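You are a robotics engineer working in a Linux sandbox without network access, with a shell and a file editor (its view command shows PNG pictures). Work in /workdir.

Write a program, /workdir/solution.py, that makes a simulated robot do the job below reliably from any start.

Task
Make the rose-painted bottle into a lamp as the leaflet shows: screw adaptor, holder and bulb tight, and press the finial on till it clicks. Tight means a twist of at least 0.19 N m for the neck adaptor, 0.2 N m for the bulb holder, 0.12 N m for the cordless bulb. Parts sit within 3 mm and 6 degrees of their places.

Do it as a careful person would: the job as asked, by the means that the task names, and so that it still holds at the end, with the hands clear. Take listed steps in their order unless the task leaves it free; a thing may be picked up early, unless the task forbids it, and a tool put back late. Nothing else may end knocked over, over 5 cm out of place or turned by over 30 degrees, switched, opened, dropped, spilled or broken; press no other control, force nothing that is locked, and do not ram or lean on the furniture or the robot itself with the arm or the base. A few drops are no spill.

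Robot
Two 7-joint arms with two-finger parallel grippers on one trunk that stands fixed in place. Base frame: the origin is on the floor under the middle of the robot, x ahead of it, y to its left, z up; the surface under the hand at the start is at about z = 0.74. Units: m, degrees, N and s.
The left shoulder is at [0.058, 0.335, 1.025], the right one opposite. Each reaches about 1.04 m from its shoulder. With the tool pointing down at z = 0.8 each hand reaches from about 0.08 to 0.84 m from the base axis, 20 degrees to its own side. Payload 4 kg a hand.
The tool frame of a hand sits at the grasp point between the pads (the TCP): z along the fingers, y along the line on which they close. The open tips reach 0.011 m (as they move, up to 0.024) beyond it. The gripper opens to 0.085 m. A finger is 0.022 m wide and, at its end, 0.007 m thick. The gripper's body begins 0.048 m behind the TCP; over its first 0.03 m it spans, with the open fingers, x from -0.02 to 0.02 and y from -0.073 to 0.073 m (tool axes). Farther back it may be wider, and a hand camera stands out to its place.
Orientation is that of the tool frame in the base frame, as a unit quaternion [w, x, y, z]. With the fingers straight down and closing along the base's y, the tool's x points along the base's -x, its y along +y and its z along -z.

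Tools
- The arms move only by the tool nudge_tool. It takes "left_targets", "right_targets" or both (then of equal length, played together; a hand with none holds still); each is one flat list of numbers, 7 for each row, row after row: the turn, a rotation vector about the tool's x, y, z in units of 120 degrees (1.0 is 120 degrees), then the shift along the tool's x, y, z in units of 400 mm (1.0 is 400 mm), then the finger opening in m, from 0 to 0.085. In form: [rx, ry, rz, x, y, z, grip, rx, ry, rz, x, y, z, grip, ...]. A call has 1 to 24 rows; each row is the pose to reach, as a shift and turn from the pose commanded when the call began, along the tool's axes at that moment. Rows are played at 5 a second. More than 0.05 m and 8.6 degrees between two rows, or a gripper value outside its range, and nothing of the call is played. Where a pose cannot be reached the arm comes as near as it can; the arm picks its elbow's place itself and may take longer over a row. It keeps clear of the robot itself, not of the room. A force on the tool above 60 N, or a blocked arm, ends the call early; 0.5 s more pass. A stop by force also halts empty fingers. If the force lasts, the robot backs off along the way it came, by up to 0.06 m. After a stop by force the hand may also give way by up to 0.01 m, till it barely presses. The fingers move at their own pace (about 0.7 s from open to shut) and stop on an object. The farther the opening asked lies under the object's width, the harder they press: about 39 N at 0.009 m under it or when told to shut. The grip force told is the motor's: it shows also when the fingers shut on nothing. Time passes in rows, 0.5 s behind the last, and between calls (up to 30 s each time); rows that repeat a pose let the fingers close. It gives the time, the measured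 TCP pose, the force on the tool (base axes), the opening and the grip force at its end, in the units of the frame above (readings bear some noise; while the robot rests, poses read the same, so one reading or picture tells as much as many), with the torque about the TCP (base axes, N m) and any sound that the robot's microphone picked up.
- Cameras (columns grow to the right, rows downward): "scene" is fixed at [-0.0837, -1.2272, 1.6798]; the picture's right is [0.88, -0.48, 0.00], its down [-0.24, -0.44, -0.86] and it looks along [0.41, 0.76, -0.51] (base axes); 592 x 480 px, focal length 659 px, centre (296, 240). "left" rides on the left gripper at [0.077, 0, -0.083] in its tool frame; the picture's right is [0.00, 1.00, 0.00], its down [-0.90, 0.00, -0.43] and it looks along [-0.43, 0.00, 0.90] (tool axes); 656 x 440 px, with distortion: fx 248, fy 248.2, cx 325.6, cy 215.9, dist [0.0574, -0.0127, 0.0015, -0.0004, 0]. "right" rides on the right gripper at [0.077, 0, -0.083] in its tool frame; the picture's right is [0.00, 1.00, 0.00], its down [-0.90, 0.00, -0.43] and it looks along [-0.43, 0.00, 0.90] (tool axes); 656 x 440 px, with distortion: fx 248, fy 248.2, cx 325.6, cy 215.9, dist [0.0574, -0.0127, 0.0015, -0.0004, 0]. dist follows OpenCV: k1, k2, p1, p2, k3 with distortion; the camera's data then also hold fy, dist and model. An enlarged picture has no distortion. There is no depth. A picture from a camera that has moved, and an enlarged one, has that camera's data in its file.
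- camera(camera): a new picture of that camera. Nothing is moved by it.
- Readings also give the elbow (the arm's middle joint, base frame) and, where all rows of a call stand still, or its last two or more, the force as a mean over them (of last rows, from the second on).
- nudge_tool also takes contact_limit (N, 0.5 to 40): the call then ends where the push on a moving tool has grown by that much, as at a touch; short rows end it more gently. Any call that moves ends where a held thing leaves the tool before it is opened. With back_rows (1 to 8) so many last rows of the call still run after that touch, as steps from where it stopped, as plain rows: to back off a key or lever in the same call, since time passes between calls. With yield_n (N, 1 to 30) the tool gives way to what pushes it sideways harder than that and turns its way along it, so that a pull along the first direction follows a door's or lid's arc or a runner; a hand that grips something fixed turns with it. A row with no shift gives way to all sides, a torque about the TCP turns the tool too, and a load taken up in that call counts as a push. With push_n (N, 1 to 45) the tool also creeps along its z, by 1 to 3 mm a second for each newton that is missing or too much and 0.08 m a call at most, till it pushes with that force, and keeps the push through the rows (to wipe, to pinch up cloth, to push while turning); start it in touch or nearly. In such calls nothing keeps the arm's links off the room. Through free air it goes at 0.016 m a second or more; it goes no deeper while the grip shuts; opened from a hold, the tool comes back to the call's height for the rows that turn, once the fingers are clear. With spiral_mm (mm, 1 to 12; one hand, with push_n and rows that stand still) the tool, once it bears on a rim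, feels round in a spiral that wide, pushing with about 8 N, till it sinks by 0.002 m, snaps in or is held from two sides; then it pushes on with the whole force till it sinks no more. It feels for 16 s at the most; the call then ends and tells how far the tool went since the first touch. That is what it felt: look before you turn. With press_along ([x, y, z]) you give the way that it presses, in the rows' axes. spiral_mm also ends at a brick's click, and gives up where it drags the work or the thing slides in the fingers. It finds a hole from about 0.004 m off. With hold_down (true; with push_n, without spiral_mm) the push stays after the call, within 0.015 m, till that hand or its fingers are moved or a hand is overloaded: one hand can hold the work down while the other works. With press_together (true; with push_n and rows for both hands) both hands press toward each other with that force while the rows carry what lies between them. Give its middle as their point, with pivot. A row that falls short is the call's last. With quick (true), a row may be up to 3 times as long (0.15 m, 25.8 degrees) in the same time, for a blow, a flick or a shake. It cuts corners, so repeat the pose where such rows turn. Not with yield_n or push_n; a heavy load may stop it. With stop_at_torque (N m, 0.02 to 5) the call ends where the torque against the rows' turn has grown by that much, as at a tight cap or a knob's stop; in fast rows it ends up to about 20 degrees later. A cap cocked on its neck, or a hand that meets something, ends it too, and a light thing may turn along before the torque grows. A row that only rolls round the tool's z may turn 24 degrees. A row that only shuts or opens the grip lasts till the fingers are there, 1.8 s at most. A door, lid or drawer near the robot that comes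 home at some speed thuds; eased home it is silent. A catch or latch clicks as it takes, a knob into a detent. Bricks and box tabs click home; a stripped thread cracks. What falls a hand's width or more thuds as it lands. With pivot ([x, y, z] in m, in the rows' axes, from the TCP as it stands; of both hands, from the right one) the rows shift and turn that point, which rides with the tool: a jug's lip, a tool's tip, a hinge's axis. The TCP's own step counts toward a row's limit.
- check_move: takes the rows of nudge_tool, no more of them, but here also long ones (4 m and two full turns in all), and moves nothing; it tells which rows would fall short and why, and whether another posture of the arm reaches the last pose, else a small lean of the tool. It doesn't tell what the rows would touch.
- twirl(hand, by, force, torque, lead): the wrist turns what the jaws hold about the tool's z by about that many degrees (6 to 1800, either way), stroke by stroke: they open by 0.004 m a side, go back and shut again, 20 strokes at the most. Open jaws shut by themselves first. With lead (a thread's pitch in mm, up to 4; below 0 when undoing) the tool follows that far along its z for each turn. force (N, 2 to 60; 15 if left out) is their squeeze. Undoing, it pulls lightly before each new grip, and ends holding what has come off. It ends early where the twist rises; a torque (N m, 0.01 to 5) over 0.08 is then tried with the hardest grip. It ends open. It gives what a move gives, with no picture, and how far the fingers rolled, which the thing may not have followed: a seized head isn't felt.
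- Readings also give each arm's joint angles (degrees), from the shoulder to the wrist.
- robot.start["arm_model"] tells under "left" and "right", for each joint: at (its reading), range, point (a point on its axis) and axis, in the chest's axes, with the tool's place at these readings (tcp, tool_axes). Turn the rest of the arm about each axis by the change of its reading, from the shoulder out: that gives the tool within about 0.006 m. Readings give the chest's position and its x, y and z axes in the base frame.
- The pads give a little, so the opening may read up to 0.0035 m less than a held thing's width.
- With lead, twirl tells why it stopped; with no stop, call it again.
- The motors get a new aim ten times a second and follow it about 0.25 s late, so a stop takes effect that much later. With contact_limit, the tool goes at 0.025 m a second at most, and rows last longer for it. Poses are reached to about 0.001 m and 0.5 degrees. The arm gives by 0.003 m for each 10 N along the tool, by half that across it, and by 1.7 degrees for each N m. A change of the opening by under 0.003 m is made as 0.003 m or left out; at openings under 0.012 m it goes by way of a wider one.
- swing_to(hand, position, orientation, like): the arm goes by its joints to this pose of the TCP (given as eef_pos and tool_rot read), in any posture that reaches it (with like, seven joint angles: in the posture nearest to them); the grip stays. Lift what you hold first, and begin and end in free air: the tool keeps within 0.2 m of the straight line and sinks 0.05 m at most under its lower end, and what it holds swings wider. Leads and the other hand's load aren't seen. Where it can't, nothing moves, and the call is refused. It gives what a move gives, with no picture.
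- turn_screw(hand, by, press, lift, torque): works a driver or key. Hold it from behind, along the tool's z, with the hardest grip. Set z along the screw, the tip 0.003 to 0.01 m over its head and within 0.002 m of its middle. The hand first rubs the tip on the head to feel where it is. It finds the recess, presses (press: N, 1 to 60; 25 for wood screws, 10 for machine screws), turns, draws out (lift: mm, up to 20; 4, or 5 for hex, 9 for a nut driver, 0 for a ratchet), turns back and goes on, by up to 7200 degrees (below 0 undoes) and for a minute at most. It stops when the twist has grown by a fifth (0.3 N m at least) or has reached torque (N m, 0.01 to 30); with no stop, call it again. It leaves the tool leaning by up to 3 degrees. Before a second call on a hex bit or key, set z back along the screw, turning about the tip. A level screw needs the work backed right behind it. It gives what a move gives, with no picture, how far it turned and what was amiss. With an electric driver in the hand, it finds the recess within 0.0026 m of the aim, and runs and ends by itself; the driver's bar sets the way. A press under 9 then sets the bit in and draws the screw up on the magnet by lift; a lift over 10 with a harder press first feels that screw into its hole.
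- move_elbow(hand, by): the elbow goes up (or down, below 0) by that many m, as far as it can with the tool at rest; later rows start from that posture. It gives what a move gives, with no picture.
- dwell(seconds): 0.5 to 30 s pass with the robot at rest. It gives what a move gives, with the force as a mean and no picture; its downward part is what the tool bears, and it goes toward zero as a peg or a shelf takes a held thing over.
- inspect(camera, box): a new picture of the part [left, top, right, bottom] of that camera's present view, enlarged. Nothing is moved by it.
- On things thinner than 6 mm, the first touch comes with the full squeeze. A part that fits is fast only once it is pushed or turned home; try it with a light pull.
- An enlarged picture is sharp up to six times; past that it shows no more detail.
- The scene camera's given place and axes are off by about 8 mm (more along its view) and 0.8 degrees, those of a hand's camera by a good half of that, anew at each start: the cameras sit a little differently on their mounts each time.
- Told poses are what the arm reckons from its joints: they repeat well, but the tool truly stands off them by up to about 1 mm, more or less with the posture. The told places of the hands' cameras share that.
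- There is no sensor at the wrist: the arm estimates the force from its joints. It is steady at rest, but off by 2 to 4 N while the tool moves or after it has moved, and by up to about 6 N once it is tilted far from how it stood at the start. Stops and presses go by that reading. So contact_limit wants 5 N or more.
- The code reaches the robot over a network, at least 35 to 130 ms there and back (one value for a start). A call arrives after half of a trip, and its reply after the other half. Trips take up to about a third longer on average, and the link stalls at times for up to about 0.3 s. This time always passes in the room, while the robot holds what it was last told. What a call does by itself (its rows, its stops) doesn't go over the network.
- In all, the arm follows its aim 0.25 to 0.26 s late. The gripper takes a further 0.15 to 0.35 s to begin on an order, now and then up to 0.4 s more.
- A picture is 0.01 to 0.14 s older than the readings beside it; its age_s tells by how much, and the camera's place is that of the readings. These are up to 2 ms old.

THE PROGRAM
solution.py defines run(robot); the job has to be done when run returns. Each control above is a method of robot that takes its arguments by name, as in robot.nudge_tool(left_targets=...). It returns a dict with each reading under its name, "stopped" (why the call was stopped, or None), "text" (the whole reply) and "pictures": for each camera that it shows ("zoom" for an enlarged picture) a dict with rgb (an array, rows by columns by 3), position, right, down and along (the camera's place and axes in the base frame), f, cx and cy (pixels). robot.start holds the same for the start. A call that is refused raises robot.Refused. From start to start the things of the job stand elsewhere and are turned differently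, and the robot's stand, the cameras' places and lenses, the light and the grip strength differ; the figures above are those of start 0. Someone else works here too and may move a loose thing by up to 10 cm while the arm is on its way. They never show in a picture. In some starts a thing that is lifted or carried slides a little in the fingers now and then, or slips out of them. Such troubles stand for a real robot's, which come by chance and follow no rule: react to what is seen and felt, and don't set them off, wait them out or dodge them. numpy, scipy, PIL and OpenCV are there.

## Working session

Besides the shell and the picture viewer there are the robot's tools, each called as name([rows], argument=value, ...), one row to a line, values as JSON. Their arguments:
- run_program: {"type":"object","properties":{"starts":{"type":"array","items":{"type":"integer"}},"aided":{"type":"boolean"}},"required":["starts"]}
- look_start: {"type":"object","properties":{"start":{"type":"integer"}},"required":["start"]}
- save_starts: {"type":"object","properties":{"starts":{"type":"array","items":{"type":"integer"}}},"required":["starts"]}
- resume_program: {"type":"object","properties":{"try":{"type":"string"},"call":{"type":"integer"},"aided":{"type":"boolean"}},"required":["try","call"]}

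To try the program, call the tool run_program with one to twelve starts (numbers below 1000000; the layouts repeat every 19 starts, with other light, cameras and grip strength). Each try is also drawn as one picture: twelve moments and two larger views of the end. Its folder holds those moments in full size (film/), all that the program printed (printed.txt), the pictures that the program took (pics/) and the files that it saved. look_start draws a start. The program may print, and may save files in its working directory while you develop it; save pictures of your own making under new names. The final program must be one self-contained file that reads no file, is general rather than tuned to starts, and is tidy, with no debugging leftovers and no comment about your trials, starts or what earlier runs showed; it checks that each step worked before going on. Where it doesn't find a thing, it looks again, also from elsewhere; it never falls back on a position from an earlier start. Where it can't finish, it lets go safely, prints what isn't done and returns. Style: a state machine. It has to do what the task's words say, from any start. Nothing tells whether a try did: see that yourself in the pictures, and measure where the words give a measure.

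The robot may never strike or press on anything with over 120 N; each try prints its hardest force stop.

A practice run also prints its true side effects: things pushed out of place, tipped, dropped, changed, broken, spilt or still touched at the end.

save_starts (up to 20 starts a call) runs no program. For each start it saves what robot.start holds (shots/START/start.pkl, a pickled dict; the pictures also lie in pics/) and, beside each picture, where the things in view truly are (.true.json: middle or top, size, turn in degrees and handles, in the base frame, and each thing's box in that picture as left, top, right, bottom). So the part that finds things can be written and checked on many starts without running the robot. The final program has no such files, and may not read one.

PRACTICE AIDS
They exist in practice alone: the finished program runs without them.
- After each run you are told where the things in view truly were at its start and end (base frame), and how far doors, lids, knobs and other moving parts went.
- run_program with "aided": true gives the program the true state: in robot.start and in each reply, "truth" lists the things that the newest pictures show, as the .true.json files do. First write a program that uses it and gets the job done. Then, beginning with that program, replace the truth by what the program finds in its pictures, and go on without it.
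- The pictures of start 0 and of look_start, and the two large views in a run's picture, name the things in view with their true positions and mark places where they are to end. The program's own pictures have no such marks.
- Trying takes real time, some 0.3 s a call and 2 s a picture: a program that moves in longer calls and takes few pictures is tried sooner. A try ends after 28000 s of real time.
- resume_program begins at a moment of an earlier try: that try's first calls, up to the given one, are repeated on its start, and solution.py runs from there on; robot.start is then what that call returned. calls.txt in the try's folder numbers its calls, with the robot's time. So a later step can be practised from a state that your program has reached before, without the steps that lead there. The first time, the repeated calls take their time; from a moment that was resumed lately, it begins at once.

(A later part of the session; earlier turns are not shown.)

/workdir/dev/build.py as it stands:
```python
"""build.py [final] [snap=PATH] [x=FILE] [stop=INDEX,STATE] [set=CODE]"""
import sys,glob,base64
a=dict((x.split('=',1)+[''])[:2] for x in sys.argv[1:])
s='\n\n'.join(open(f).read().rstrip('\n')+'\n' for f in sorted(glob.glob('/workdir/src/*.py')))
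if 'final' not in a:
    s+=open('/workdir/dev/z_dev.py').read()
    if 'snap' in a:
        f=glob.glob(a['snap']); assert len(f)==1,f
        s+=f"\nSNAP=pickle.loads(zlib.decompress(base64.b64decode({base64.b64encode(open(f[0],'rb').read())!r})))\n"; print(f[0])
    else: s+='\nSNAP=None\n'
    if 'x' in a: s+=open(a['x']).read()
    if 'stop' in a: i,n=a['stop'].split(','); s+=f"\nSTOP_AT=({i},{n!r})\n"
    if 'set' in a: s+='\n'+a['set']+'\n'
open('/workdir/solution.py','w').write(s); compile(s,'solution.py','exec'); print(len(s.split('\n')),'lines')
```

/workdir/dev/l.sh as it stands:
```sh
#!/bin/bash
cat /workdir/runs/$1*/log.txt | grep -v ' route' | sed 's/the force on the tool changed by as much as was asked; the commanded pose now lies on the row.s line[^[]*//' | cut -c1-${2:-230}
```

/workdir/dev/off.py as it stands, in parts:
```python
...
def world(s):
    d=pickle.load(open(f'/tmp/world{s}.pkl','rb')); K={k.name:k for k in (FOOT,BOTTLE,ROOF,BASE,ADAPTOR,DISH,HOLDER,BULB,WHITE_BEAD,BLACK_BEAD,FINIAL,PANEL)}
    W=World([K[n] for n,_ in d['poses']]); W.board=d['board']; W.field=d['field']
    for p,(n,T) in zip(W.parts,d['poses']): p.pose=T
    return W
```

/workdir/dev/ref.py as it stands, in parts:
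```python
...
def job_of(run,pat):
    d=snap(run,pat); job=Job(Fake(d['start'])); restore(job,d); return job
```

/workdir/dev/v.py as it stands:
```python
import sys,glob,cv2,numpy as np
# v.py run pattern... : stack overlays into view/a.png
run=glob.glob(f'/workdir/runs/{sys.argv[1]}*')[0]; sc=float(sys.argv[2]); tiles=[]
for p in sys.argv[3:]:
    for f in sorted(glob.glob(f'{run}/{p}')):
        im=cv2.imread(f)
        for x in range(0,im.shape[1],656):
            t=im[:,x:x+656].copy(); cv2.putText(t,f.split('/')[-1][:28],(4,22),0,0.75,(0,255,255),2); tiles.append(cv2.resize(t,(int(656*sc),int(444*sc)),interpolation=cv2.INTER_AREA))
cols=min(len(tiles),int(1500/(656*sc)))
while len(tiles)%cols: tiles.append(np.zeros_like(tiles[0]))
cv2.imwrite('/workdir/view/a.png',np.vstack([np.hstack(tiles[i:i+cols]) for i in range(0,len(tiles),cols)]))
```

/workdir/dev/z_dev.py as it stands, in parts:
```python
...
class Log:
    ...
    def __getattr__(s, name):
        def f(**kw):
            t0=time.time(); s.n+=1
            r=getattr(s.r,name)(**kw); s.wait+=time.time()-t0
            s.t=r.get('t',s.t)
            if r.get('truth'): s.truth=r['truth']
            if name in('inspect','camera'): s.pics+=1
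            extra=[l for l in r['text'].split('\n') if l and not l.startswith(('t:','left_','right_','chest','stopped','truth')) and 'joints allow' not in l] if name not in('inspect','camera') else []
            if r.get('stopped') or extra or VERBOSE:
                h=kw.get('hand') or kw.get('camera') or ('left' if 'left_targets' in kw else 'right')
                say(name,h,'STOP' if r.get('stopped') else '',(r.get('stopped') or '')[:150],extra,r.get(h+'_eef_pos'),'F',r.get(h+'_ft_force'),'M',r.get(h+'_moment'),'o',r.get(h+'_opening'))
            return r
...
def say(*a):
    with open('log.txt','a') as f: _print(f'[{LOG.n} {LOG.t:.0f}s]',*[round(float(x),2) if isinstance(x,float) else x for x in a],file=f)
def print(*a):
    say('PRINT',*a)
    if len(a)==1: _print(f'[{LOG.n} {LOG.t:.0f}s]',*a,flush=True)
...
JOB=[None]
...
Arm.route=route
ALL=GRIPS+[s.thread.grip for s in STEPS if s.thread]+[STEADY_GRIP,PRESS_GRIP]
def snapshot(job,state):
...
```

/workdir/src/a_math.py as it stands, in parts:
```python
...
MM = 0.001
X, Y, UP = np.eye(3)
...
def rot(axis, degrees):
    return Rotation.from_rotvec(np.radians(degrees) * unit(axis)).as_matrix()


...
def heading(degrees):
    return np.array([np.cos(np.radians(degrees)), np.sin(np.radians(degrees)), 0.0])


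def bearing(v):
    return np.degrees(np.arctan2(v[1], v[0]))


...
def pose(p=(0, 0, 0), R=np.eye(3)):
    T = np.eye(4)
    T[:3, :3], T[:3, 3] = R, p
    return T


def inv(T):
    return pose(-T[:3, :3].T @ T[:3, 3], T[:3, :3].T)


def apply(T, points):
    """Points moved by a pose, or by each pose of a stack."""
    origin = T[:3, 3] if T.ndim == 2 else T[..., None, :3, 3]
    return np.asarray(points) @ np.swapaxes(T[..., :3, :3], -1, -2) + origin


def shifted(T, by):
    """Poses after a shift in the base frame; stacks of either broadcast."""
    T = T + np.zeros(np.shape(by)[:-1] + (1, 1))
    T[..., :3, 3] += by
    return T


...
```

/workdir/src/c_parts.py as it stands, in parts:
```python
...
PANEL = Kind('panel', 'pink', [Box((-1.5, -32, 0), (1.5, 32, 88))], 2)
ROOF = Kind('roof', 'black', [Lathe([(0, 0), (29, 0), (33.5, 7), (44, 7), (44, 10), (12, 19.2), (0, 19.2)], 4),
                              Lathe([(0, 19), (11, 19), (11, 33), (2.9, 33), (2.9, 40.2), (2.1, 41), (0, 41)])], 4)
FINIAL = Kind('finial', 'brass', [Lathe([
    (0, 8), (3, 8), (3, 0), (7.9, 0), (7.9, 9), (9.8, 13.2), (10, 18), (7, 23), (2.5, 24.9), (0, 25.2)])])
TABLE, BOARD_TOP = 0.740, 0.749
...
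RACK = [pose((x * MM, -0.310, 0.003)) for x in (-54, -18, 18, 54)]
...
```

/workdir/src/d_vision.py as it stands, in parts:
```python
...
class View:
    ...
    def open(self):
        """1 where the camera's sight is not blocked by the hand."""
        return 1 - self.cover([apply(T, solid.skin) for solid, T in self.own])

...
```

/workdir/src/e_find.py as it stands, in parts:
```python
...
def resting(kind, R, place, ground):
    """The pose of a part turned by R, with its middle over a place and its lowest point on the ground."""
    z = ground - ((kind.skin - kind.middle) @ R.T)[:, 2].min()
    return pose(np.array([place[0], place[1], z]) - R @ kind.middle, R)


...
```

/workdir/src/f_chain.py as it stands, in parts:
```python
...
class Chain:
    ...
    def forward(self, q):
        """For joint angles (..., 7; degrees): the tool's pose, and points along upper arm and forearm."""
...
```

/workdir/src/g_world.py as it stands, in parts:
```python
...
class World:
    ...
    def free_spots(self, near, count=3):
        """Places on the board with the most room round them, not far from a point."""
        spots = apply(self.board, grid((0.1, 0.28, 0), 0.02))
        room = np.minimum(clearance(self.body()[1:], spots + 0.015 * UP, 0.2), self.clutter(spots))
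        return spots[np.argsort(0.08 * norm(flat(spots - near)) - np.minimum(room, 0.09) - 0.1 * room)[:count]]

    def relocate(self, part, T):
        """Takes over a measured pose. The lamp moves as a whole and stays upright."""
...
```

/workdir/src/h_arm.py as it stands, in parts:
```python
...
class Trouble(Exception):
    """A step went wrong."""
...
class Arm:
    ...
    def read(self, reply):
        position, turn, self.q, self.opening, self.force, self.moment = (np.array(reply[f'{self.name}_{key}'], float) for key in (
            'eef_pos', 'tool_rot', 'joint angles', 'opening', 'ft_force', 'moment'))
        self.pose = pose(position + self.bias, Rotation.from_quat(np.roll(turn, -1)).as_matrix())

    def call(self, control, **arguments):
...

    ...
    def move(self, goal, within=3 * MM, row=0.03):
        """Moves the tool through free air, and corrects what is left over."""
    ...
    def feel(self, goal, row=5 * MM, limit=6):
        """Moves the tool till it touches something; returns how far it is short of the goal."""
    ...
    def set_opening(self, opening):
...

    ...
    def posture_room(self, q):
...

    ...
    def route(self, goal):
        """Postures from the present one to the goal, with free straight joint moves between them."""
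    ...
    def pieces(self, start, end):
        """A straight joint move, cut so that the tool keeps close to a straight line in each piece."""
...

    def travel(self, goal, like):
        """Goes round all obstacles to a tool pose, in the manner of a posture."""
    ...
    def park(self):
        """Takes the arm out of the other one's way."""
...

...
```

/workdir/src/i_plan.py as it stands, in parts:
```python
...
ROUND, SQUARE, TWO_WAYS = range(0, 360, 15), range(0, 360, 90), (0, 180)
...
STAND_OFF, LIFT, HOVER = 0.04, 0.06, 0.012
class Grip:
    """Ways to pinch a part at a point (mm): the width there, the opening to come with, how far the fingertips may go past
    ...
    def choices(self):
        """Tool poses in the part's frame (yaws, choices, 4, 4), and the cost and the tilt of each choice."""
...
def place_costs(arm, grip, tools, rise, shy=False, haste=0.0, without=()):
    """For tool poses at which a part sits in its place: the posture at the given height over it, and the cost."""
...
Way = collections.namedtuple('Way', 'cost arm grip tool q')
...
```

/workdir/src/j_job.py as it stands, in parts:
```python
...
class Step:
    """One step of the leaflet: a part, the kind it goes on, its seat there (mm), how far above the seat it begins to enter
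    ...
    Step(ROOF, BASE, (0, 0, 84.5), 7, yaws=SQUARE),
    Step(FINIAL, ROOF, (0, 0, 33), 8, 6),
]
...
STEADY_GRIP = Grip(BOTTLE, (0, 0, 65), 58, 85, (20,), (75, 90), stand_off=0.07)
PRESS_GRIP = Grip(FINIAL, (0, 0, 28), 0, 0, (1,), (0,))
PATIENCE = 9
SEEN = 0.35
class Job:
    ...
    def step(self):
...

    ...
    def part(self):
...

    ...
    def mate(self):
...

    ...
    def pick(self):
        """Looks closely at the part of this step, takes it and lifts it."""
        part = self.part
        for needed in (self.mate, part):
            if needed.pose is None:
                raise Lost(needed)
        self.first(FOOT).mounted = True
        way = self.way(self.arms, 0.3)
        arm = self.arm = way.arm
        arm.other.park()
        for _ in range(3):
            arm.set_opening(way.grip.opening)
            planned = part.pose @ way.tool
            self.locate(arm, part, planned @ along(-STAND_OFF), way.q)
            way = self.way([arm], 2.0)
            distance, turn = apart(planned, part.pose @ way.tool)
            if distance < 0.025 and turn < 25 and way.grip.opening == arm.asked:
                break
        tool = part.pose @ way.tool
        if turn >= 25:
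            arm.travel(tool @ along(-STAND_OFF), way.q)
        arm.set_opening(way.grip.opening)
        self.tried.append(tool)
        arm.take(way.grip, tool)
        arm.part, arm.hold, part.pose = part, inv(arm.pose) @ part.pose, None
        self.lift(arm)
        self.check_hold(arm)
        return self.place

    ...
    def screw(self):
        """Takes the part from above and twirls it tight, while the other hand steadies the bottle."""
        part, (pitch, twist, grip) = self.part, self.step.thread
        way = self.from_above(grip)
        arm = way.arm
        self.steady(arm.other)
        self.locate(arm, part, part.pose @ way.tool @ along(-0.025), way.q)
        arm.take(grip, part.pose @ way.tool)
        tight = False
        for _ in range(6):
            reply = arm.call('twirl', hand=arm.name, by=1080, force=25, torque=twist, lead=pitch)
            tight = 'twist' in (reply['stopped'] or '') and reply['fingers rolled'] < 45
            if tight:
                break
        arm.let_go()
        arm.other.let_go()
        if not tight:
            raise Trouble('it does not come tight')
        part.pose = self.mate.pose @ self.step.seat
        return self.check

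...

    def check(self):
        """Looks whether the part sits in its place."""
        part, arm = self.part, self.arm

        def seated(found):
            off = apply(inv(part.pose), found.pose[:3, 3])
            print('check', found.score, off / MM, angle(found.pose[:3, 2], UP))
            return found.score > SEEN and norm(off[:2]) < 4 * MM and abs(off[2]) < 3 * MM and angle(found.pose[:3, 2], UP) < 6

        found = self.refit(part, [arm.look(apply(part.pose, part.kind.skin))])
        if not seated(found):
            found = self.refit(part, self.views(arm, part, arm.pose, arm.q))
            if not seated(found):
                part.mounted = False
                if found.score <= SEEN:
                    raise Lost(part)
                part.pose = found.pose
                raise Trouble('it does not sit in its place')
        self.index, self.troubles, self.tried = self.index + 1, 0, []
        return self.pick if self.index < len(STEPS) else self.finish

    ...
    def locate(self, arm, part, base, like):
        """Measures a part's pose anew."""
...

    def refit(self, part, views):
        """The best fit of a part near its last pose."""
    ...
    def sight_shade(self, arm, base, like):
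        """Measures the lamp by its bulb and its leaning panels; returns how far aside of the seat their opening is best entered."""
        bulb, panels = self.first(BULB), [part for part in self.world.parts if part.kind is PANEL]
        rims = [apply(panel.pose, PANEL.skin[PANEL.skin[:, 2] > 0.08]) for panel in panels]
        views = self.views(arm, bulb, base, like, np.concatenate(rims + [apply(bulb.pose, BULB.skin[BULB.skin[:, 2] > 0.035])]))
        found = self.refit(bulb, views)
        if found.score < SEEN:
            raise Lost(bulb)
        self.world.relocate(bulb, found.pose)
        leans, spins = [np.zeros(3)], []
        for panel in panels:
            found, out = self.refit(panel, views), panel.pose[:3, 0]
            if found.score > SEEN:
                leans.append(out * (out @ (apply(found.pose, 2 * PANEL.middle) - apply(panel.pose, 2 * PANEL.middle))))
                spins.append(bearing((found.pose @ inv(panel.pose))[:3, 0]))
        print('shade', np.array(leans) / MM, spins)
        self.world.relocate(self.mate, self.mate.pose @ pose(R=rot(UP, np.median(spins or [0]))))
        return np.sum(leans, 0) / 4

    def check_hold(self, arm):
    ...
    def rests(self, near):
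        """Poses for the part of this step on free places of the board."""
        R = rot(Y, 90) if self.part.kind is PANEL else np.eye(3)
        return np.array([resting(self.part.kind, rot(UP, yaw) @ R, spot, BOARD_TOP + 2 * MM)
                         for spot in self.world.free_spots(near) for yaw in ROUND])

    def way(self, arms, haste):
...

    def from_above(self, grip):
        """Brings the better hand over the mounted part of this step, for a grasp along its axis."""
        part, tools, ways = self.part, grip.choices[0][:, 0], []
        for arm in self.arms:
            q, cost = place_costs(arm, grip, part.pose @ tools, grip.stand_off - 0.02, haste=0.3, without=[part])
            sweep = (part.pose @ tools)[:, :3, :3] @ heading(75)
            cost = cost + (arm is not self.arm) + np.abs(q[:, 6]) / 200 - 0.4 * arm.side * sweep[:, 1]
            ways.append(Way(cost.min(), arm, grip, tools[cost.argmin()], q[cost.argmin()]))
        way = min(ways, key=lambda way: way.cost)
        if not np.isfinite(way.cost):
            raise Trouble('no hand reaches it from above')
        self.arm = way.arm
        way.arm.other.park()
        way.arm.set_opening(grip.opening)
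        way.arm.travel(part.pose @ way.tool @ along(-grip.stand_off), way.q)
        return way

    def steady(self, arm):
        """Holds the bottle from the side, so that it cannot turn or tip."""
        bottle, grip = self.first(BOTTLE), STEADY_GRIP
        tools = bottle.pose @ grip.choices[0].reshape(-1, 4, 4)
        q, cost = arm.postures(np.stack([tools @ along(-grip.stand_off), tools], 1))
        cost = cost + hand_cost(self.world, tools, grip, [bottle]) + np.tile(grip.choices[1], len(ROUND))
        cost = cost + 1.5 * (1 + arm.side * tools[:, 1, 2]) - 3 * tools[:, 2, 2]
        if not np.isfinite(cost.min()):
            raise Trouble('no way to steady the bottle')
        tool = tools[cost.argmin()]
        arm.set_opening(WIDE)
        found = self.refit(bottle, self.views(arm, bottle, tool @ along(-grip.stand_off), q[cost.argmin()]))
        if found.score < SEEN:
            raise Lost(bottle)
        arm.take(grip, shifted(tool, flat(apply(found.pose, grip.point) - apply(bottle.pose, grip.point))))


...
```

```bash
cd /workdir; python - <<'E'
def sub(f,a,b,n=1):
    s=open(f).read(); assert a in s,(f,a); open(f,'w').write(s.replace(a,b) if n==0 else s.replace(a,b,n))
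sub('src/j_job.py','''        """Poses for the part of this step on free places of the board."""
        R = rot(Y, 90) if self.part.kind is PANEL else np.eye(3)
        return np.array([resting(self.part.kind, rot(UP, yaw) @ R, spot, BOARD_TOP + 2 * MM)
                         for spot in self.world.free_spots(near) for yaw in ROUND])
''','''        """Poses for the part of this step on free places of the board, or for a panel in the rack."""
        if self.part.kind is PANEL:
            spots, yaws = [self.world.board @ RACK[self.index % 4 - 1]], TWO_WAYS
        else:
            spots, yaws = map(pose, self.world.free_spots(near)), ROUND
        return np.array([spot @ pose(2 * MM * UP, rot(UP, yaw)) for spot in spots for yaw in yaws])
''')
E
python dev/build.py 'snap=runs/025_start0/s0520_13_place*' set=KEEP=True
```

```text
runs/025_start0/s0520_13_place.snap
1983 lines
```

resume_program(try="025_start0", call=520, aided=true)

```text
start 0: the program ran to its end; ended at 1136 s after 113 calls; force stops 0; side effects: none; picture: runs/030_start0/film.png
truly, at the start (base frame, m): lamp foot middle [0.585, 0.045, 0.763], turned -90.0 degrees; lamp bottle middle [0.716, 0.084, 0.824], turned 62.0 degrees; brass dish middle [0.45, -0.186, 0.753], turned 21.0 degrees; wooden bead middle [0.451, 0.053, 0.755], turned 43.0 degrees; wooden bead middle [0.67, -0.251, 0.755], turned -93.0 degrees; wooden bead middle [0.428, 0.355, 0.751], turned -107.0 degrees; shade base middle [0.573, 0.235, 0.758], turned -90.0 degrees; shade panel middle [0.531, -0.265, 0.796], turned -90.0 degrees; shade panel middle [0.567, -0.265, 0.796], turned -90.0 degrees; shade panel middle [0.603, -0.265, 0.796], turned -90.0 degrees; shade panel middle [0.639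, -0.265, 0.796], turned -90.0 degrees; shade roof middle [0.615, 0.35, 0.769], turned -90.0 degrees; neck adaptor middle [0.455, -0.079, 0.756], turned -92.0 degrees; bulb holder middle [0.727, -0.157, 0.766], turned 51.0 degrees; cordless bulb middle [0.543, -0.157, 0.762], turned -142.0 degrees; finial middle [0.425, 0.3, 0.754], turned 179.0 degrees
truly, at the end (base frame, m): lamp foot middle [0.585, 0.045, 0.763], turned -90.0 degrees; lamp bottle middle [0.586, 0.045, 0.836], turned 42.0 degrees; brass dish middle [0.586, 0.045, 0.92], turned 50.0 degrees; shade base middle [0.587, 0.045, 0.972], turned -77.0 degrees; shade panel middle [0.55, 0.036, 1.011], turned -77.0 degrees; shade roof middle [0.587, 0.045, 1.069], turned -77.0 degrees; neck adaptor middle [0.586, 0.045, 0.938], turned -162.0 degrees; finial middle [0.587, 0.045, 1.095], turned 140.0 degrees; tea towel middle [0.516, -0.481, 0.759], its own corners [[0.517, -0.432, 0.741], [0.595, -0.577, 0.742], [0.559, -0.56, 0.772], [0.411, -0.374, 0.741]], 24% lying open
[563 1072s] step 15: it does not go home
[576 1083s] step 15: it does not go home
[589 1094s] step 15: it does not go home
[602 1106s] step 15: it does not go home
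[604 1107s] step 15: it found no way there; nothing moved
[616 1117s] step 15: it does not go home
[631 1130s] step 15: no hand reaches it from above
[631 1130s] step 15: no hand reaches it from above
[631 1130s] step 15: no hand reaches it from above
[633 1136s] END index 14 real 199 wait 193 pics 25
```

```bash
cd /workdir; dev/l.sh 030 230 | head -70; python dev/v.py 030 0.5 'o052*' 'o053*' 'o054*' 'o055*' 'o0563*' 'o056[5-9]*'
```

```text
[521 1023s] == place 13 roof real 2 wait 2
[526 1029s]  fit bulb 2 score 0.8 294 moved [-1.23 -0.43  4.49] tilt 0.06 yaw -32.84 spread 0.35 true-fit [-0.36 -0.05 -1.93] tilt 0 yaw -97.0
[526 1029s]  fit panel 2 score 0.95 122 moved [-0.07  0.93 -1.46] tilt 2.81 yaw -77.37 spread 0.47 true-fit [-0.37 -0.24 -1.4 ] tilt 3 yaw 12.0
[526 1029s]  fit panel 2 score 0.87 95 moved [-1.   -0.76 -0.89] tilt 2.33 yaw -167.26 spread 1.47 true-fit [-0.09 -0.34 -2.04] tilt 3 yaw -78.0
[526 1029s]  fit panel 2 score 0.95 176 moved [ 0.39 -1.76 -2.07] tilt 2.49 yaw 102.43 spread 0.32 true-fit [-0.69 -0.01 -0.92] tilt 3 yaw -168.0
[526 1029s]  fit panel 2 score 0.95 166 moved [-1.26 -0.54 -2.18] tilt 2.91 yaw 12.47 spread 0.5 true-fit [-0.38 -0.44 -0.76] tilt 3 yaw 102.0
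[526 1029s] PRINT shade [[ 0.    0.    0.  ]
 [-0.66  2.93 -0.01]
 [-2.77 -0.62 -0.  ]
 [ 0.83 -3.7   0.01]
 [-3.48 -0.78 -0.  ]] [np.float64(-0.046207650943716636), np.float64(0.05023283498770111), np.float64(-0.23813772027895247), np.float64(-0.22607009718717916)]
[528 1032s]  hold roof score 0.92 100 moved [-0.01 -0.02  0.07] turned [-0.03 -0.11 -0.02] o 21.6 middle [-1.1  -0.04 25.5 ]
[532 1036s] PRINT entry 2.86 7.0 [-1.5  0.8  2.4]
[534 1039s] PRINT rest -1.64 0.0 [-1.   0.   5.7]
[536 1041s] == check 13 roof real 36 wait 35
[537 1041s]  fit roof 1 score 0.92 113 moved [ 0.04  0.07 -1.84] tilt 0.13 yaw 12.65 spread 0.26 true-fit [-0.38 -0.21 -0.59] tilt 0 yaw -77.0
[537 1041s] PRINT check 0.92 [ 0.09  0.07 -1.84] 0.13
[537 1041s] == pick 14 finial real 37 wait 35
[537 1041s]  way finial left cost 0.6 lean 1.26 tilt 45.0 q [-22.  35. -35. 117.  31.  38. -37.] cpu 0.65
[543 1049s]  fit finial 2 score 0.87 288 moved [-2.47  2.39 -3.72] tilt 78.73 yaw -52.96 spread 0.39 true-fit [-0.85 -0.18 -0.5 ] tilt 78 yaw 127.0
[543 1049s]  way finial left cost 2.37 lean 23.35 tilt 60.0 q [-40.  54. -52.  99.  26.  61. -25.] cpu 0.18
[548 1056s] PRINT grasp 19.4 [-3.   0.5 -0.8]
[550 1057s]  hold finial score 0.74 111 moved [-0.27  0.17  0.12] turned [ 0.01 -0.94 -0.05] o 19.4 middle [ 0.67 -0.23 23.73]
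[550 1057s] == place 14 finial real 55 wait 52
[555 1064s]  fit roof 2 score 0.85 155 moved [-0.66 -0.67 -3.29] tilt 0.22 yaw 12.56 spread 0.34 true-fit [0.32 0.53 0.86] tilt 0 yaw -77.0
[557 1066s]  hold finial score 0.77 117 moved [0.05 0.16 0.08] turned [ 0.37 -0.85  0.61] o 19.4 middle [ 0.72 -0.07 23.81]
[562 1071s] PRINT entry 4.01 8.0 [-1.  -2.6  4.3]
[563 1072s] PRINT rest 1.84 6.0 [-1.2 -2.6  4.3]
[563 1072s] PRINT step 15: it does not go home
[563 1072s] == recover 14 finial real 80 wait 77
[564 1073s] == place 14 finial real 82 wait 79
[568 1075s]  fit roof 2 score 0.87 154 moved [-0.14 -0.19 -0.25] tilt 0.22 yaw 12.56 spread 0.34 true-fit [0.46 0.71 1.11] tilt 0 yaw -77.0
[570 1076s]  hold finial score 0.74 116 moved [-0.02  0.02  0.04] turned [ 0.14 -0.08  0.18] o 19.4 middle [ 0.7  -0.04 23.85]
[575 1082s] PRINT entry 4.22 8.0 [-2.6 -1.1  3.4]
[576 1083s] PRINT rest 1.99 6.0 [-3.1 -1.8  4. ]
[576 1083s] PRINT step 15: it does not go home
[576 1083s] == recover 14 finial real 101 wait 97
[577 1084s] == place 14 finial real 103 wait 100
[581 1086s]  fit roof 2 score 0.83 155 moved [ 0.12  0.13 -0.04] tilt 0.14 yaw 12.88 spread 0.34 true-fit [0.35 0.58 1.15] tilt 0 yaw -77.0
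[583 1088s]  hold finial score 0.75 117 moved [-0.06 -0.01  0.09] turned [-0.06  0.01 -0.11] o 19.4 middle [ 0.64 -0.05 23.95]
[588 1093s] PRINT entry 3.87 8.0 [-2.3 -0.8  3.8]
[589 1094s] PRINT rest 1.67 6.0 [-2.1 -0.5  4. ]
[589 1094s] PRINT step 15: it does not go home
[589 1094s] == recover 14 finial real 123 wait 119
[590 1095s] == place 14 finial real 125 wait 122
[594 1098s]  fit roof 2 score 0.85 156 moved [ 0.22 -0.24  0.03] tilt 0.18 yaw 12.7 spread 0.34 true-fit [1.13 0.82 1.12] tilt 0 yaw -77.0
[596 1099s]  hold finial score 0.76 115 moved [-0.02 -0.01  0.03] turned [-0.02 -0.09  0.01] o 19.4 middle [ 0.62 -0.06 23.98]
[601 1105s] PRINT entry 4.24 8.0 [-3.  -1.   3.4]
[602 1106s] PRINT rest 1.8 6.0 [-2.5 -0.5  3.4]
[602 1106s] PRINT step 15: it does not go home
[602 1106s] == recover 14 finial real 145 wait 141
[603 1107s] == set_down 14 finial real 147 wait 143
[604 1107s] PRINT step 15: it found no way there; nothing moved
[604 1107s] == recover 14 finial real 148 wait 143
[604 1107s] == place 14 finial real 148 wait 143
[608 1110s]  fit roof 2 score 0.87 153 moved [ 0.03 -0.05  0.01] tilt 0.13 yaw 12.72 spread 0.29 true-fit [1.1  0.87 1.11] tilt 0 yaw -77.0
[610 1111s]  hold finial score 0.77 117 moved [ 0.01  0.01 -0.04] turned [ 0.04  0.09 -0.01] o 19.4 middle [ 0.63 -0.05 23.94]
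[615 1116s] PRINT entry 3.76 8.0 [-2.6 -1.   3.6]
[616 1117s] PRINT rest 1.87 6.0 [-3.  -1.3  3.2]
[616 1117s] PRINT step 15: it does not go home
[616 1117s] == recover 14 finial real 167 wait 162
[617 1118s] == place 14 finial real 169 wait 164
[621 1120s]  fit roof 2 score 0.85 156 moved [ 0.83  0.12 -0.38] tilt 0.14 yaw 12.89 spread 0.35 true-fit [0.27 0.76 1.49] tilt 0 yaw -77.0
[623 1122s]  hold finial score 0.77 116 moved [ 0.01  0.01 -0.  ] turned [-0.02  0.01 -0.  ] o 19.4 middle [ 0.64 -0.04 23.94]
[628 1127s] PRINT entry 4.22 8.0 [-3.  -1.7  3.7]
[629 1128s] PRINT rest 2.12 6.0 [-2.9 -1.5  3.5]
[631 1130s] == press 14 finial real 193 wait 188
[631 1130s] PRINT step 15: no hand reaches it from above
[631 1130s] == recover 14 finial real 194 wait 188
[631 1130s] == press 14 finial real 194 wait 188
```

View /workdir/view/a.png

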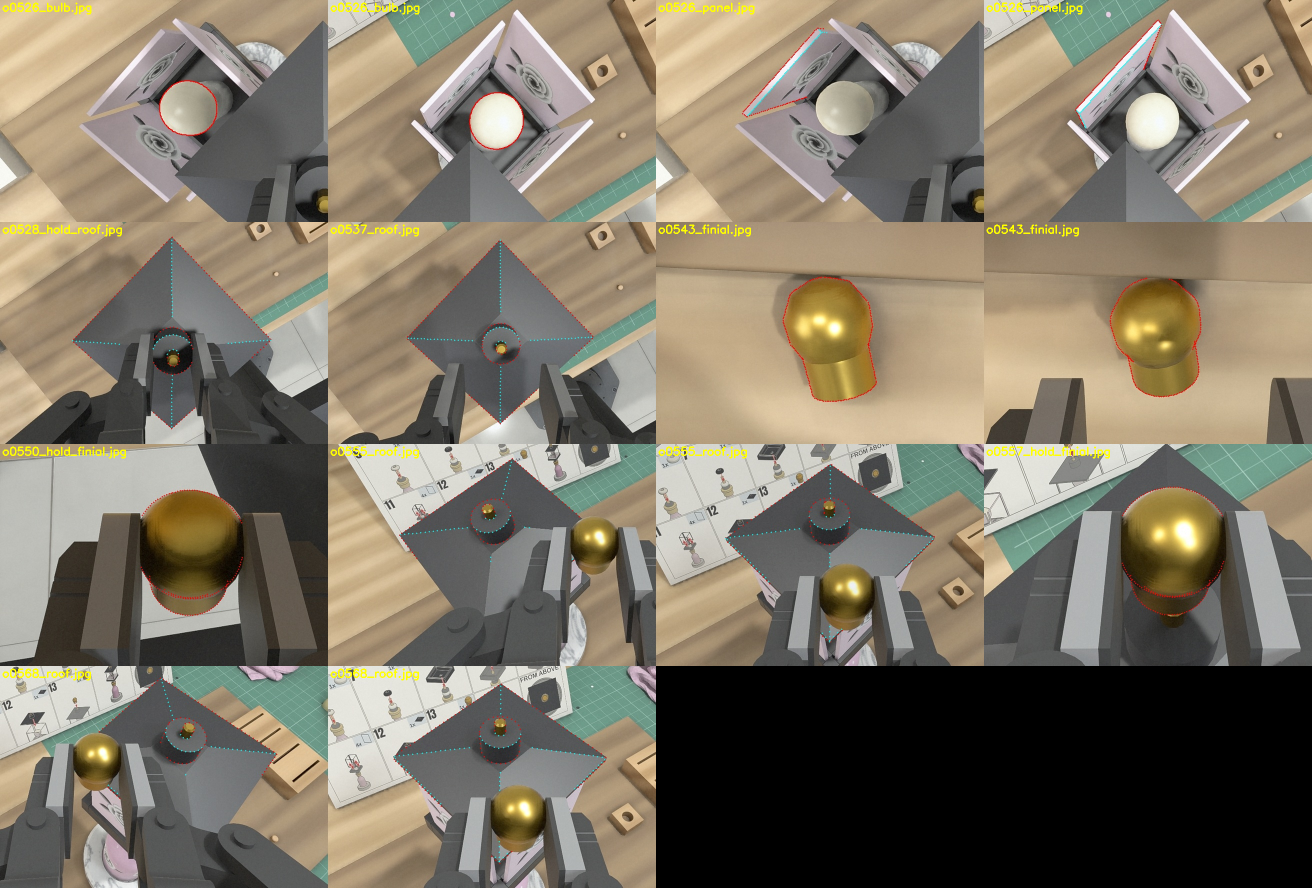

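```bash
cd /workdir; grep -n -B2 -A3 '^604' runs/030_start0/calls.txt | cut -c1-400; cat > /tmp/t.py <<'E'
exec(open('/workdir/dev/ref.py').read())
job=job_of('030','s0603*'); arm=job.arm
rests=job.rests(arm.pose[:3,3])
q,cost=place_costs(arm,arm.grip,rests@inv(arm.hold),LIFT,True,0.3); k=cost.argmin()
print(cost[k],arm.q,q[k],rests[k][:3,3],arm.pose)
r=arm.route(q[k]); print(r)
for a,b in zip(r,r[1:]):
    for s in arm.pieces(a,b):
        T=arm.chain.forward(s)[0]; print(s,T[:3,3],T[:3,2],arm.posture_room(s[None]))
print(arm.chain.low,arm.chain.high)
E
python /tmp/t.py
```

```text
602-602 1105.8 s nudge_tool
603-603 1106.7 s nudge_tool
604:604 1108.1 s nudge_tool
605-605 1108.2 s inspect
606-606 1109.5 s nudge_tool
607-607 1109.6 s inspect
0.8118087672858822 [-37.7  35.3 -92.5 116.  106.7  35.1 -85.4] [-64.3477  62.3604 -46.1511 117.4305 128.4646 -28.2224 -35.1939] [0.5255 0.2845 0.751 ] [[ 0.4048 -0.5327  0.7432  0.5677]
 [-0.239  -0.8462 -0.4763  0.0562]
 [ 0.8826  0.0151 -0.4698  1.1246]
 [ 0.      0.      0.      1.    ]]
[[-37.7     35.3    -92.5    116.     106.7     35.1    -85.4   ]
 [-50.0365  38.7406 -90.7721 112.3713 109.4838  20.9519 -63.9412]
 [-64.3477  62.3604 -46.1511 117.4305 128.4646 -28.2224 -35.1939]]
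[-50.0365  38.7406 -90.7721 112.3713 109.4838  20.9519 -63.9412] [0.6227 0.1276 1.1479] [ 0.7644 -0.5101 -0.3945] [0.045]
[-64.3477  62.3604 -46.1511 117.4305 128.4646 -28.2224 -35.1939] [0.515  0.3031 0.8443] [ 0.4321 -0.7699 -0.4696] [0.038]
[-175. -126. -175.    2. -175. -117. -175.] [175. 126. 175. 145. 175. 117. 175.]
```

```bash
cd /workdir; grep -n -A3 'set_down' runs/030_start0/log.txt | cut -c1-200; python - <<'E'
def sub(f,a,b,n=1):
    s=open(f).read(); assert a in s,(f,a); open(f,'w').write(s.replace(a,b) if n==0 else s.replace(a,b,n))
sub('dev/z_dev.py',"            r=getattr(s.r,name)(**kw); s.wait+=time.time()-t0\n","""            try: r=getattr(s.r,name)(**kw); s.wait+=time.time()-t0
            except s.Refused as e:
                s.n-=1; say('REFUSED',name,e,{k:np.round(v,3).tolist() if isinstance(v,list) else v for k,v in kw.items()},[a.q.tolist() for a in JOB[0].arms]); raise
""")
f='src/j_job.py'
sub(f,"Step(FINIAL, ROOF, (0, 0, 33), 8, 6)","Step(FINIAL, ROOF, (0, 0, 33), 8, 1)")
sub(f,"PRESS_GRIP = Grip(FINIAL, (0, 0, 28), 0, 0, (1,), (0,))\n","""# The shut fingers wait 12 mm over the finial, with their tips or with their sides.
PRESS_GRIPS = [Grip(FINIAL, (0, 0, 38.2), 0, 0, (1,), (0,), stand_off=0.01), Grip(FINIAL, (0, 0, 48.2), 0, 0, (11,), (90,), stand_off=0.01)]
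""")
s=open(f).read(); a=s.index("        part = self.part\n        way = self.from_above(PRESS_GRIP)"); b=s.index("    def check(self)")
s=s[:a]+'''        part, way = self.part, self.reach_over(PRESS_GRIPS)
        arm, clicked = way.arm, False
        self.locate(arm, part, part.pose @ way.tool, way.q)
        over = part.pose @ way.tool
        arm.move(over, within=0.5 * MM)
        arm.feel(shifted(over, -0.02 * UP), row=2 * MM)
        for force in (12, 20, 28, 36, 45):
            reply = arm.call('nudge_tool', **{f'{arm.name}_targets': [0.0] * 7 * 10}, push_n=force, press_along=(-UP @ over[:3, :3]).tolist())
            print('press', force, (arm.pose[:3, 3] - over[:3, 3]) / MM, arm.force, [k for k in reply if not k.startswith(('left', 'right'))])
            clicked = 'click' in reply['text']
            if clicked:
                break
        arm.move(shifted(over, 0.01 * UP), row=0.005)
        if not clicked:
            raise Trouble('it does not click')
        part.pose = self.mate.pose @ self.step.seat
        return self.check

'''+s[b:]
a=s.index("    def from_above"); b=s.index("    def steady")
s=s[:a]+'''    def reach_over(self, grips):
        """Brings the better hand before one of the grasps of this step's mounted part."""
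        part, ways = self.part, []
        for arm, grip in itertools.product(self.arms, grips):
            tools = grip.choices[0][:, 0]
            q, cost = place_costs(arm, grip, part.pose @ tools, grip.stand_off - 0.02, haste=0.3, without=[part])
            sweep = (part.pose @ tools)[:, :3, :3] @ heading(75)
            cost = cost + (arm is not self.arm) + np.abs(q[:, 6]) / 200 - 0.4 * arm.side * sweep[:, 1]
            ways.append(Way(cost.min(), arm, grip, tools[cost.argmin()], q[cost.argmin()]))
        way = min(ways, key=lambda way: way.cost)
        if not np.isfinite(way.cost):
            raise Trouble('no hand reaches over it')
        self.arm = way.arm
        way.arm.other.park()
        way.arm.set_opening(way.grip.opening)
        way.arm.travel(shifted(part.pose @ way.tool, way.grip.stand_off * UP), way.q)
        return way

'''+s[b:]
s=s.replace("self.from_above(grip)","self.reach_over([grip])")
s=s.replace('''        leans, spins = [np.zeros(3)], []
        for panel in panels:
            found, out = self.refit(panel, views), panel.pose[:3, 0]
            if found.score > SEEN:
                leans.append(out * (out @ (apply(found.pose, 2 * PANEL.middle) - apply(panel.pose, 2 * PANEL.middle))))
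                spins.append(bearing((found.pose @ inv(panel.pose))[:3, 0]))
        print('shade', np.array(leans) / MM, spins)
        self.world.relocate(self.mate, self.mate.pose @ pose(R=rot(UP, np.median(spins or [0]))))
        return np.sum(leans, 0) / 4
''','''        lean, errors = np.zeros(3), []
        for panel in panels:
            found, out = self.refit(panel, views), panel.pose[:3, 0]
            if found.score > SEEN:
                top = apply(found.pose, 2 * PANEL.middle) - apply(panel.pose, 2 * PANEL.middle)
                lean += out * (out @ top)
                errors.append((top[2], bearing((found.pose @ inv(panel.pose))[:3, 0])))
        print('shade', lean / MM, np.array(errors) * (1000, 1))
        higher, spin = np.median(errors or [(0, 0)], 0)
        self.world.relocate(self.mate, self.mate.pose @ pose(higher * UP, rot(UP, spin)))
        return lean / 4
''')
open(f,'w').write(s)
sub('dev/z_dev.py',"[STEADY_GRIP,PRESS_GRIP]","[STEADY_GRIP]+PRESS_GRIPS")
sub('dev/ref.py',"[STEADY_GRIP,PRESS_GRIP]","[STEADY_GRIP]+PRESS_GRIPS")
E
ls runs/030_start0/*.snap | head; python dev/build.py 'snap=runs/030_start0/s0550_14_place*' set=KEEP=True
```

```text
55:[603 1107s] == set_down 14 finial real 147 wait 143
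56-[603 1107s]  route left 3 cpu 0.04
57-[604 1107s] PRINT step 15: it found no way there; nothing moved
58-[604 1107s] == recover 14 finial real 148 wait 143
runs/030_start0/s0536_13_check.snap
runs/030_start0/s0537_14_pick.snap
runs/030_start0/s0550_14_place.snap
runs/030_start0/s0563_14_recover.snap
runs/030_start0/s0564_14_place.snap
runs/030_start0/s0576_14_recover.snap
runs/030_start0/s0577_14_place.snap
runs/030_start0/s0589_14_recover.snap
runs/030_start0/s0590_14_place.snap
runs/030_start0/s0602_14_recover.snap
runs/030_start0/s0550_14_place.snap
1990 lines
```

resume_program(try="030_start0", call=550, aided=true)

```text
start 0: the program ran to its end; ended at 1357 s after 206 calls; force stops 0; side effects: none; picture: runs/031_start0/film.png
truly, at the start (base frame, m): lamp foot middle [0.585, 0.045, 0.763], turned -90.0 degrees; lamp bottle middle [0.716, 0.084, 0.824], turned 62.0 degrees; brass dish middle [0.45, -0.186, 0.753], turned 21.0 degrees; wooden bead middle [0.451, 0.053, 0.755], turned 43.0 degrees; wooden bead middle [0.67, -0.251, 0.755], turned -93.0 degrees; wooden bead middle [0.428, 0.355, 0.751], turned -107.0 degrees; shade base middle [0.573, 0.235, 0.758], turned -90.0 degrees; shade panel middle [0.531, -0.265, 0.796], turned -90.0 degrees; shade panel middle [0.567, -0.265, 0.796], turned -90.0 degrees; shade panel middle [0.603, -0.265, 0.796], turned -90.0 degrees; shade panel middle [0.639, -0.265, 0.796], turned -90.0 degrees; shade roof middle [0.615, 0.35, 0.769], turned -90.0 degrees; neck adaptor middle [0.455, -0.079, 0.756], turned -92.0 degrees; bulb holder middle [0.727, -0.157, 0.766], turned 51.0 degrees; cordless bulb middle [0.543, -0.157, 0.762], turned -142.0 degrees; finial middle [0.425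, 0.3, 0.754], turned 179.0 degrees
truly, at the end (base frame, m): lamp foot middle [0.586, 0.044, 0.763], turned -90.0 degrees; lamp bottle middle [0.586, 0.043, 0.836], turned 42.0 degrees; brass dish middle [0.586, 0.043, 0.92], turned 50.0 degrees; shade base middle [0.587, 0.043, 0.972], turned -78.0 degrees; shade panel middle [0.55, 0.034, 1.011], turned -78.0 degrees; shade roof middle [0.587, 0.047, 1.069], turned -78.0 degrees; neck adaptor middle [0.586, 0.043, 0.938], turned -162.0 degrees; finial middle [0.587, 0.047, 1.094], turned 142.0 degrees; tea towel middle [0.516, -0.481, 0.759], its own corners [[0.517, -0.432, 0.741], [0.595, -0.577, 0.742], [0.559, -0.56, 0.772], [0.411, -0.374, 0.741]], 24% lying open
[590 1115s] step 15: it does not click
[611 1144s] step 15: it does not click
[630 1173s] step 15: it does not click
[651 1202s] step 15: it does not click
[673 1233s] step 15: it does not click
[693 1261s] step 15: it does not click
[714 1290s] step 15: it does not click
[732 1318s] step 15: it does not click
[754 1348s] step 15: it does not click
[756 1357s] END index 14 real 823 wait 818 pics 21
```

```bash
cd /workdir; dev/l.sh 031 260 | head -40; grep -i -c sound runs/031*/log.txt
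```

```text
[551 1058s] == place 14 finial real 2 wait 2
[556 1065s]  fit roof 2 score 0.87 154 moved [-0.78 -0.96 -3.96] tilt 0.25 yaw 12.5 spread 0.35 true-fit [0.45 0.82 1.53] tilt 0 yaw -77.0
[558 1067s]  hold finial score 0.76 115 moved [0.03 0.16 0.13] turned [ 0.35 -0.96  0.59] o 19.4 middle [ 0.7  -0.07 23.87]
[563 1072s] PRINT entry 4.6 8.0 [-2.1 -1.9  4.1]
[564 1074s] nudge_tool left STOP stopped in row 7 (left hand): [] [0.5677, 0.0551, 1.1051] F [-2.0, -1.4, 5.4] M [0.12, 0.03, 0.38] o 0.02
[565 1076s] nudge_tool left STOP stopped in row 5 (left hand): [] [0.5677, 0.0554, 1.1051] F [-1.3, -1.4, 5.0] M [0.03, -0.15, 0.33] o 0.02
[566 1078s] nudge_tool left STOP stopped in row 5 (left hand): [] [0.5678, 0.0555, 1.1052] F [-1.7, -1.4, 4.0] M [0.04, -0.31, 0.4] o 0.02
[566 1078s] PRINT rest 1.76 1.0 [-1.7 -1.4  4. ]
[568 1080s] == press 14 finial real 50 wait 49
[575 1089s]  fit finial 2 score 0.76 199 moved [ 0.18 -1.12 -0.13] tilt 0.11 yaw -17.38 spread 0.82 true-fit [0.28 0.89 1.56] tilt 0 yaw 141.0
[580 1096s] nudge_tool left STOP stopped in row 9 (left hand): [] [0.5797, 0.0548, 1.1193] F [-5.6, -0.3, 3.0] M [-0.21, -0.12, 0.61] o 0.0
[581 1097s] nudge_tool left STOP stopped in row 4 (left hand): [] [0.5796, 0.0544, 1.1194] F [-5.7, 0.1, 3.4] M [-0.25, -0.16, 0.65] o 0.0
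[582 1098s] nudge_tool left STOP stopped in row 4 (left hand): [] [0.5798, 0.0547, 1.1193] F [-6.0, -0.5, 3.4] M [-0.28, -0.18, 0.7] o 0.0
[583 1101s] PRINT press 12 [  0.52  -0.84 -11.01] [-6.  -0.2 12. ] ['stopped', 'text', 't', 'chest position', 'chest axes', 'truth', 'pictures']
[584 1103s] PRINT press 20 [  0.82  -1.04 -11.31] [-6.3  0.4 20.1] ['stopped', 'text', 't', 'chest position', 'chest axes', 'truth', 'pictures']
[585 1106s] nudge_tool left   ['heard: snap'] [0.5799, 0.0539, 1.1174] F [-6.1, 0.6, 28.3] M [-0.51, -0.16, 0.78] o 0.0
[585 1106s] PRINT press 28 [  0.22  -0.94 -12.31] [-6.1  0.6 28.3] ['stopped', 'text', 't', 'chest position', 'chest axes', 'heard', 'truth', 'pictures']
[586 1108s] PRINT press 36 [  0.02  -1.44 -12.51] [-6.4  0.8 37.2] ['stopped', 'text', 't', 'chest position', 'chest axes', 'truth', 'pictures']
[587 1111s] PRINT press 45 [  0.12  -2.14 -12.71] [-6.3  1.1 44.7] ['stopped', 'text', 't', 'chest position', 'chest axes', 'truth', 'pictures']
[590 1115s] PRINT step 15: it does not click
[590 1115s] == recover 14 finial real 141 wait 140
[590 1115s] == press 14 finial real 141 wait 140
[596 1119s]  fit finial 2 score 0.71 165 moved [ 0.18  1.72 -1.06] tilt 0.14 yaw -16.29 spread 1.3 true-fit [0.1  1.18 1.62] tilt 0 yaw 140.0
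[601 1125s] nudge_tool left STOP stopped in row 8 (left hand): [] [0.5794, 0.0559, 1.1182] F [-4.3, 0.6, 2.2] M [-0.03, -0.08, 0.51] o 0.0
[602 1126s] nudge_tool left STOP stopped in row 4 (left hand): [] [0.5795, 0.0556, 1.1182] F [-4.1, 0.4, 2.2] M [0.0, -0.18, 0.51] o 0.0
[603 1127s] nudge_tool left STOP stopped in row 4 (left hand): [] [0.5796, 0.0557, 1.1183] F [-4.9, -0.1, 2.2] M [-0.01, -0.24, 0.5] o 0.0
[604 1130s] PRINT press 12 [  0.19  -0.79 -10.64] [-5.2  0.4 12.4] ['stopped', 'text', 't', 'chest position', 'chest axes', 'truth', 'pictures']
[605 1132s] PRINT press 20 [ -0.01  -1.39 -10.94] [-5.3  1.6 19.5] ['stopped', 'text', 't', 'chest position', 'chest axes', 'truth', 'pictures']
[606 1135s] PRINT press 28 [ -0.31  -1.59 -11.14] [-5.5  1.  28.5] ['stopped', 'text', 't', 'chest position', 'chest axes', 'truth', 'pictures']
[607 1138s] PRINT press 36 [ -0.41  -2.59 -11.14] [-6.   2.1 35.6] ['stopped', 'text', 't', 'chest position', 'chest axes', 'truth', 'pictures']
[608 1140s] PRINT press 45 [ -0.91  -2.89 -11.44] [-5.4  2.1 43.1] ['stopped', 'text', 't', 'chest position', 'chest axes', 'truth', 'pictures']
[611 1144s] PRINT step 15: it does not click
[611 1144s] == recover 14 finial real 228 wait 227
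[611 1144s] == press 14 finial real 228 wait 227
[617 1149s]  fit finial 2 score 0.75 220 moved [0.89 0.37 0.48] tilt 0.08 yaw -15.84 spread 0.52 true-fit [1.21 0.81 1.14] tilt 0 yaw 141.0
[620 1153s] nudge_tool left STOP stopped in row 9 (left hand): [] [0.5804, 0.0574, 1.1183] F [-5.5, -0.4, 3.1] M [0.04, 0.2, 0.84] o 0.0
[621 1154s] nudge_tool left STOP stopped in row 4 (left hand): [] [0.5804, 0.0571, 1.1183] F [-5.8, -0.4, 3.0] M [-0.05, 0.12, 0.77] o 0.0
[622 1156s] nudge_tool left STOP stopped in row 4 (left hand): [] [0.5804, 0.0572, 1.1183] F [-5.4, -0.4, 2.8] M [-0.07, 0.12, 0.77] o 0.0
[623 1158s] PRINT press 12 [ -0.    -0.17 -11.19] [-6.2 -0.3 11.8] ['stopped', 'text', 't', 'chest position', 'chest axes', 'truth', 'pictures']
[624 1161s] PRINT press 20 [ -0.6   -0.47 -11.69] [-5.2  0.4 20.2] ['stopped', 'text', 't', 'chest position', 'chest axes', 'truth', 'pictures']
0
```

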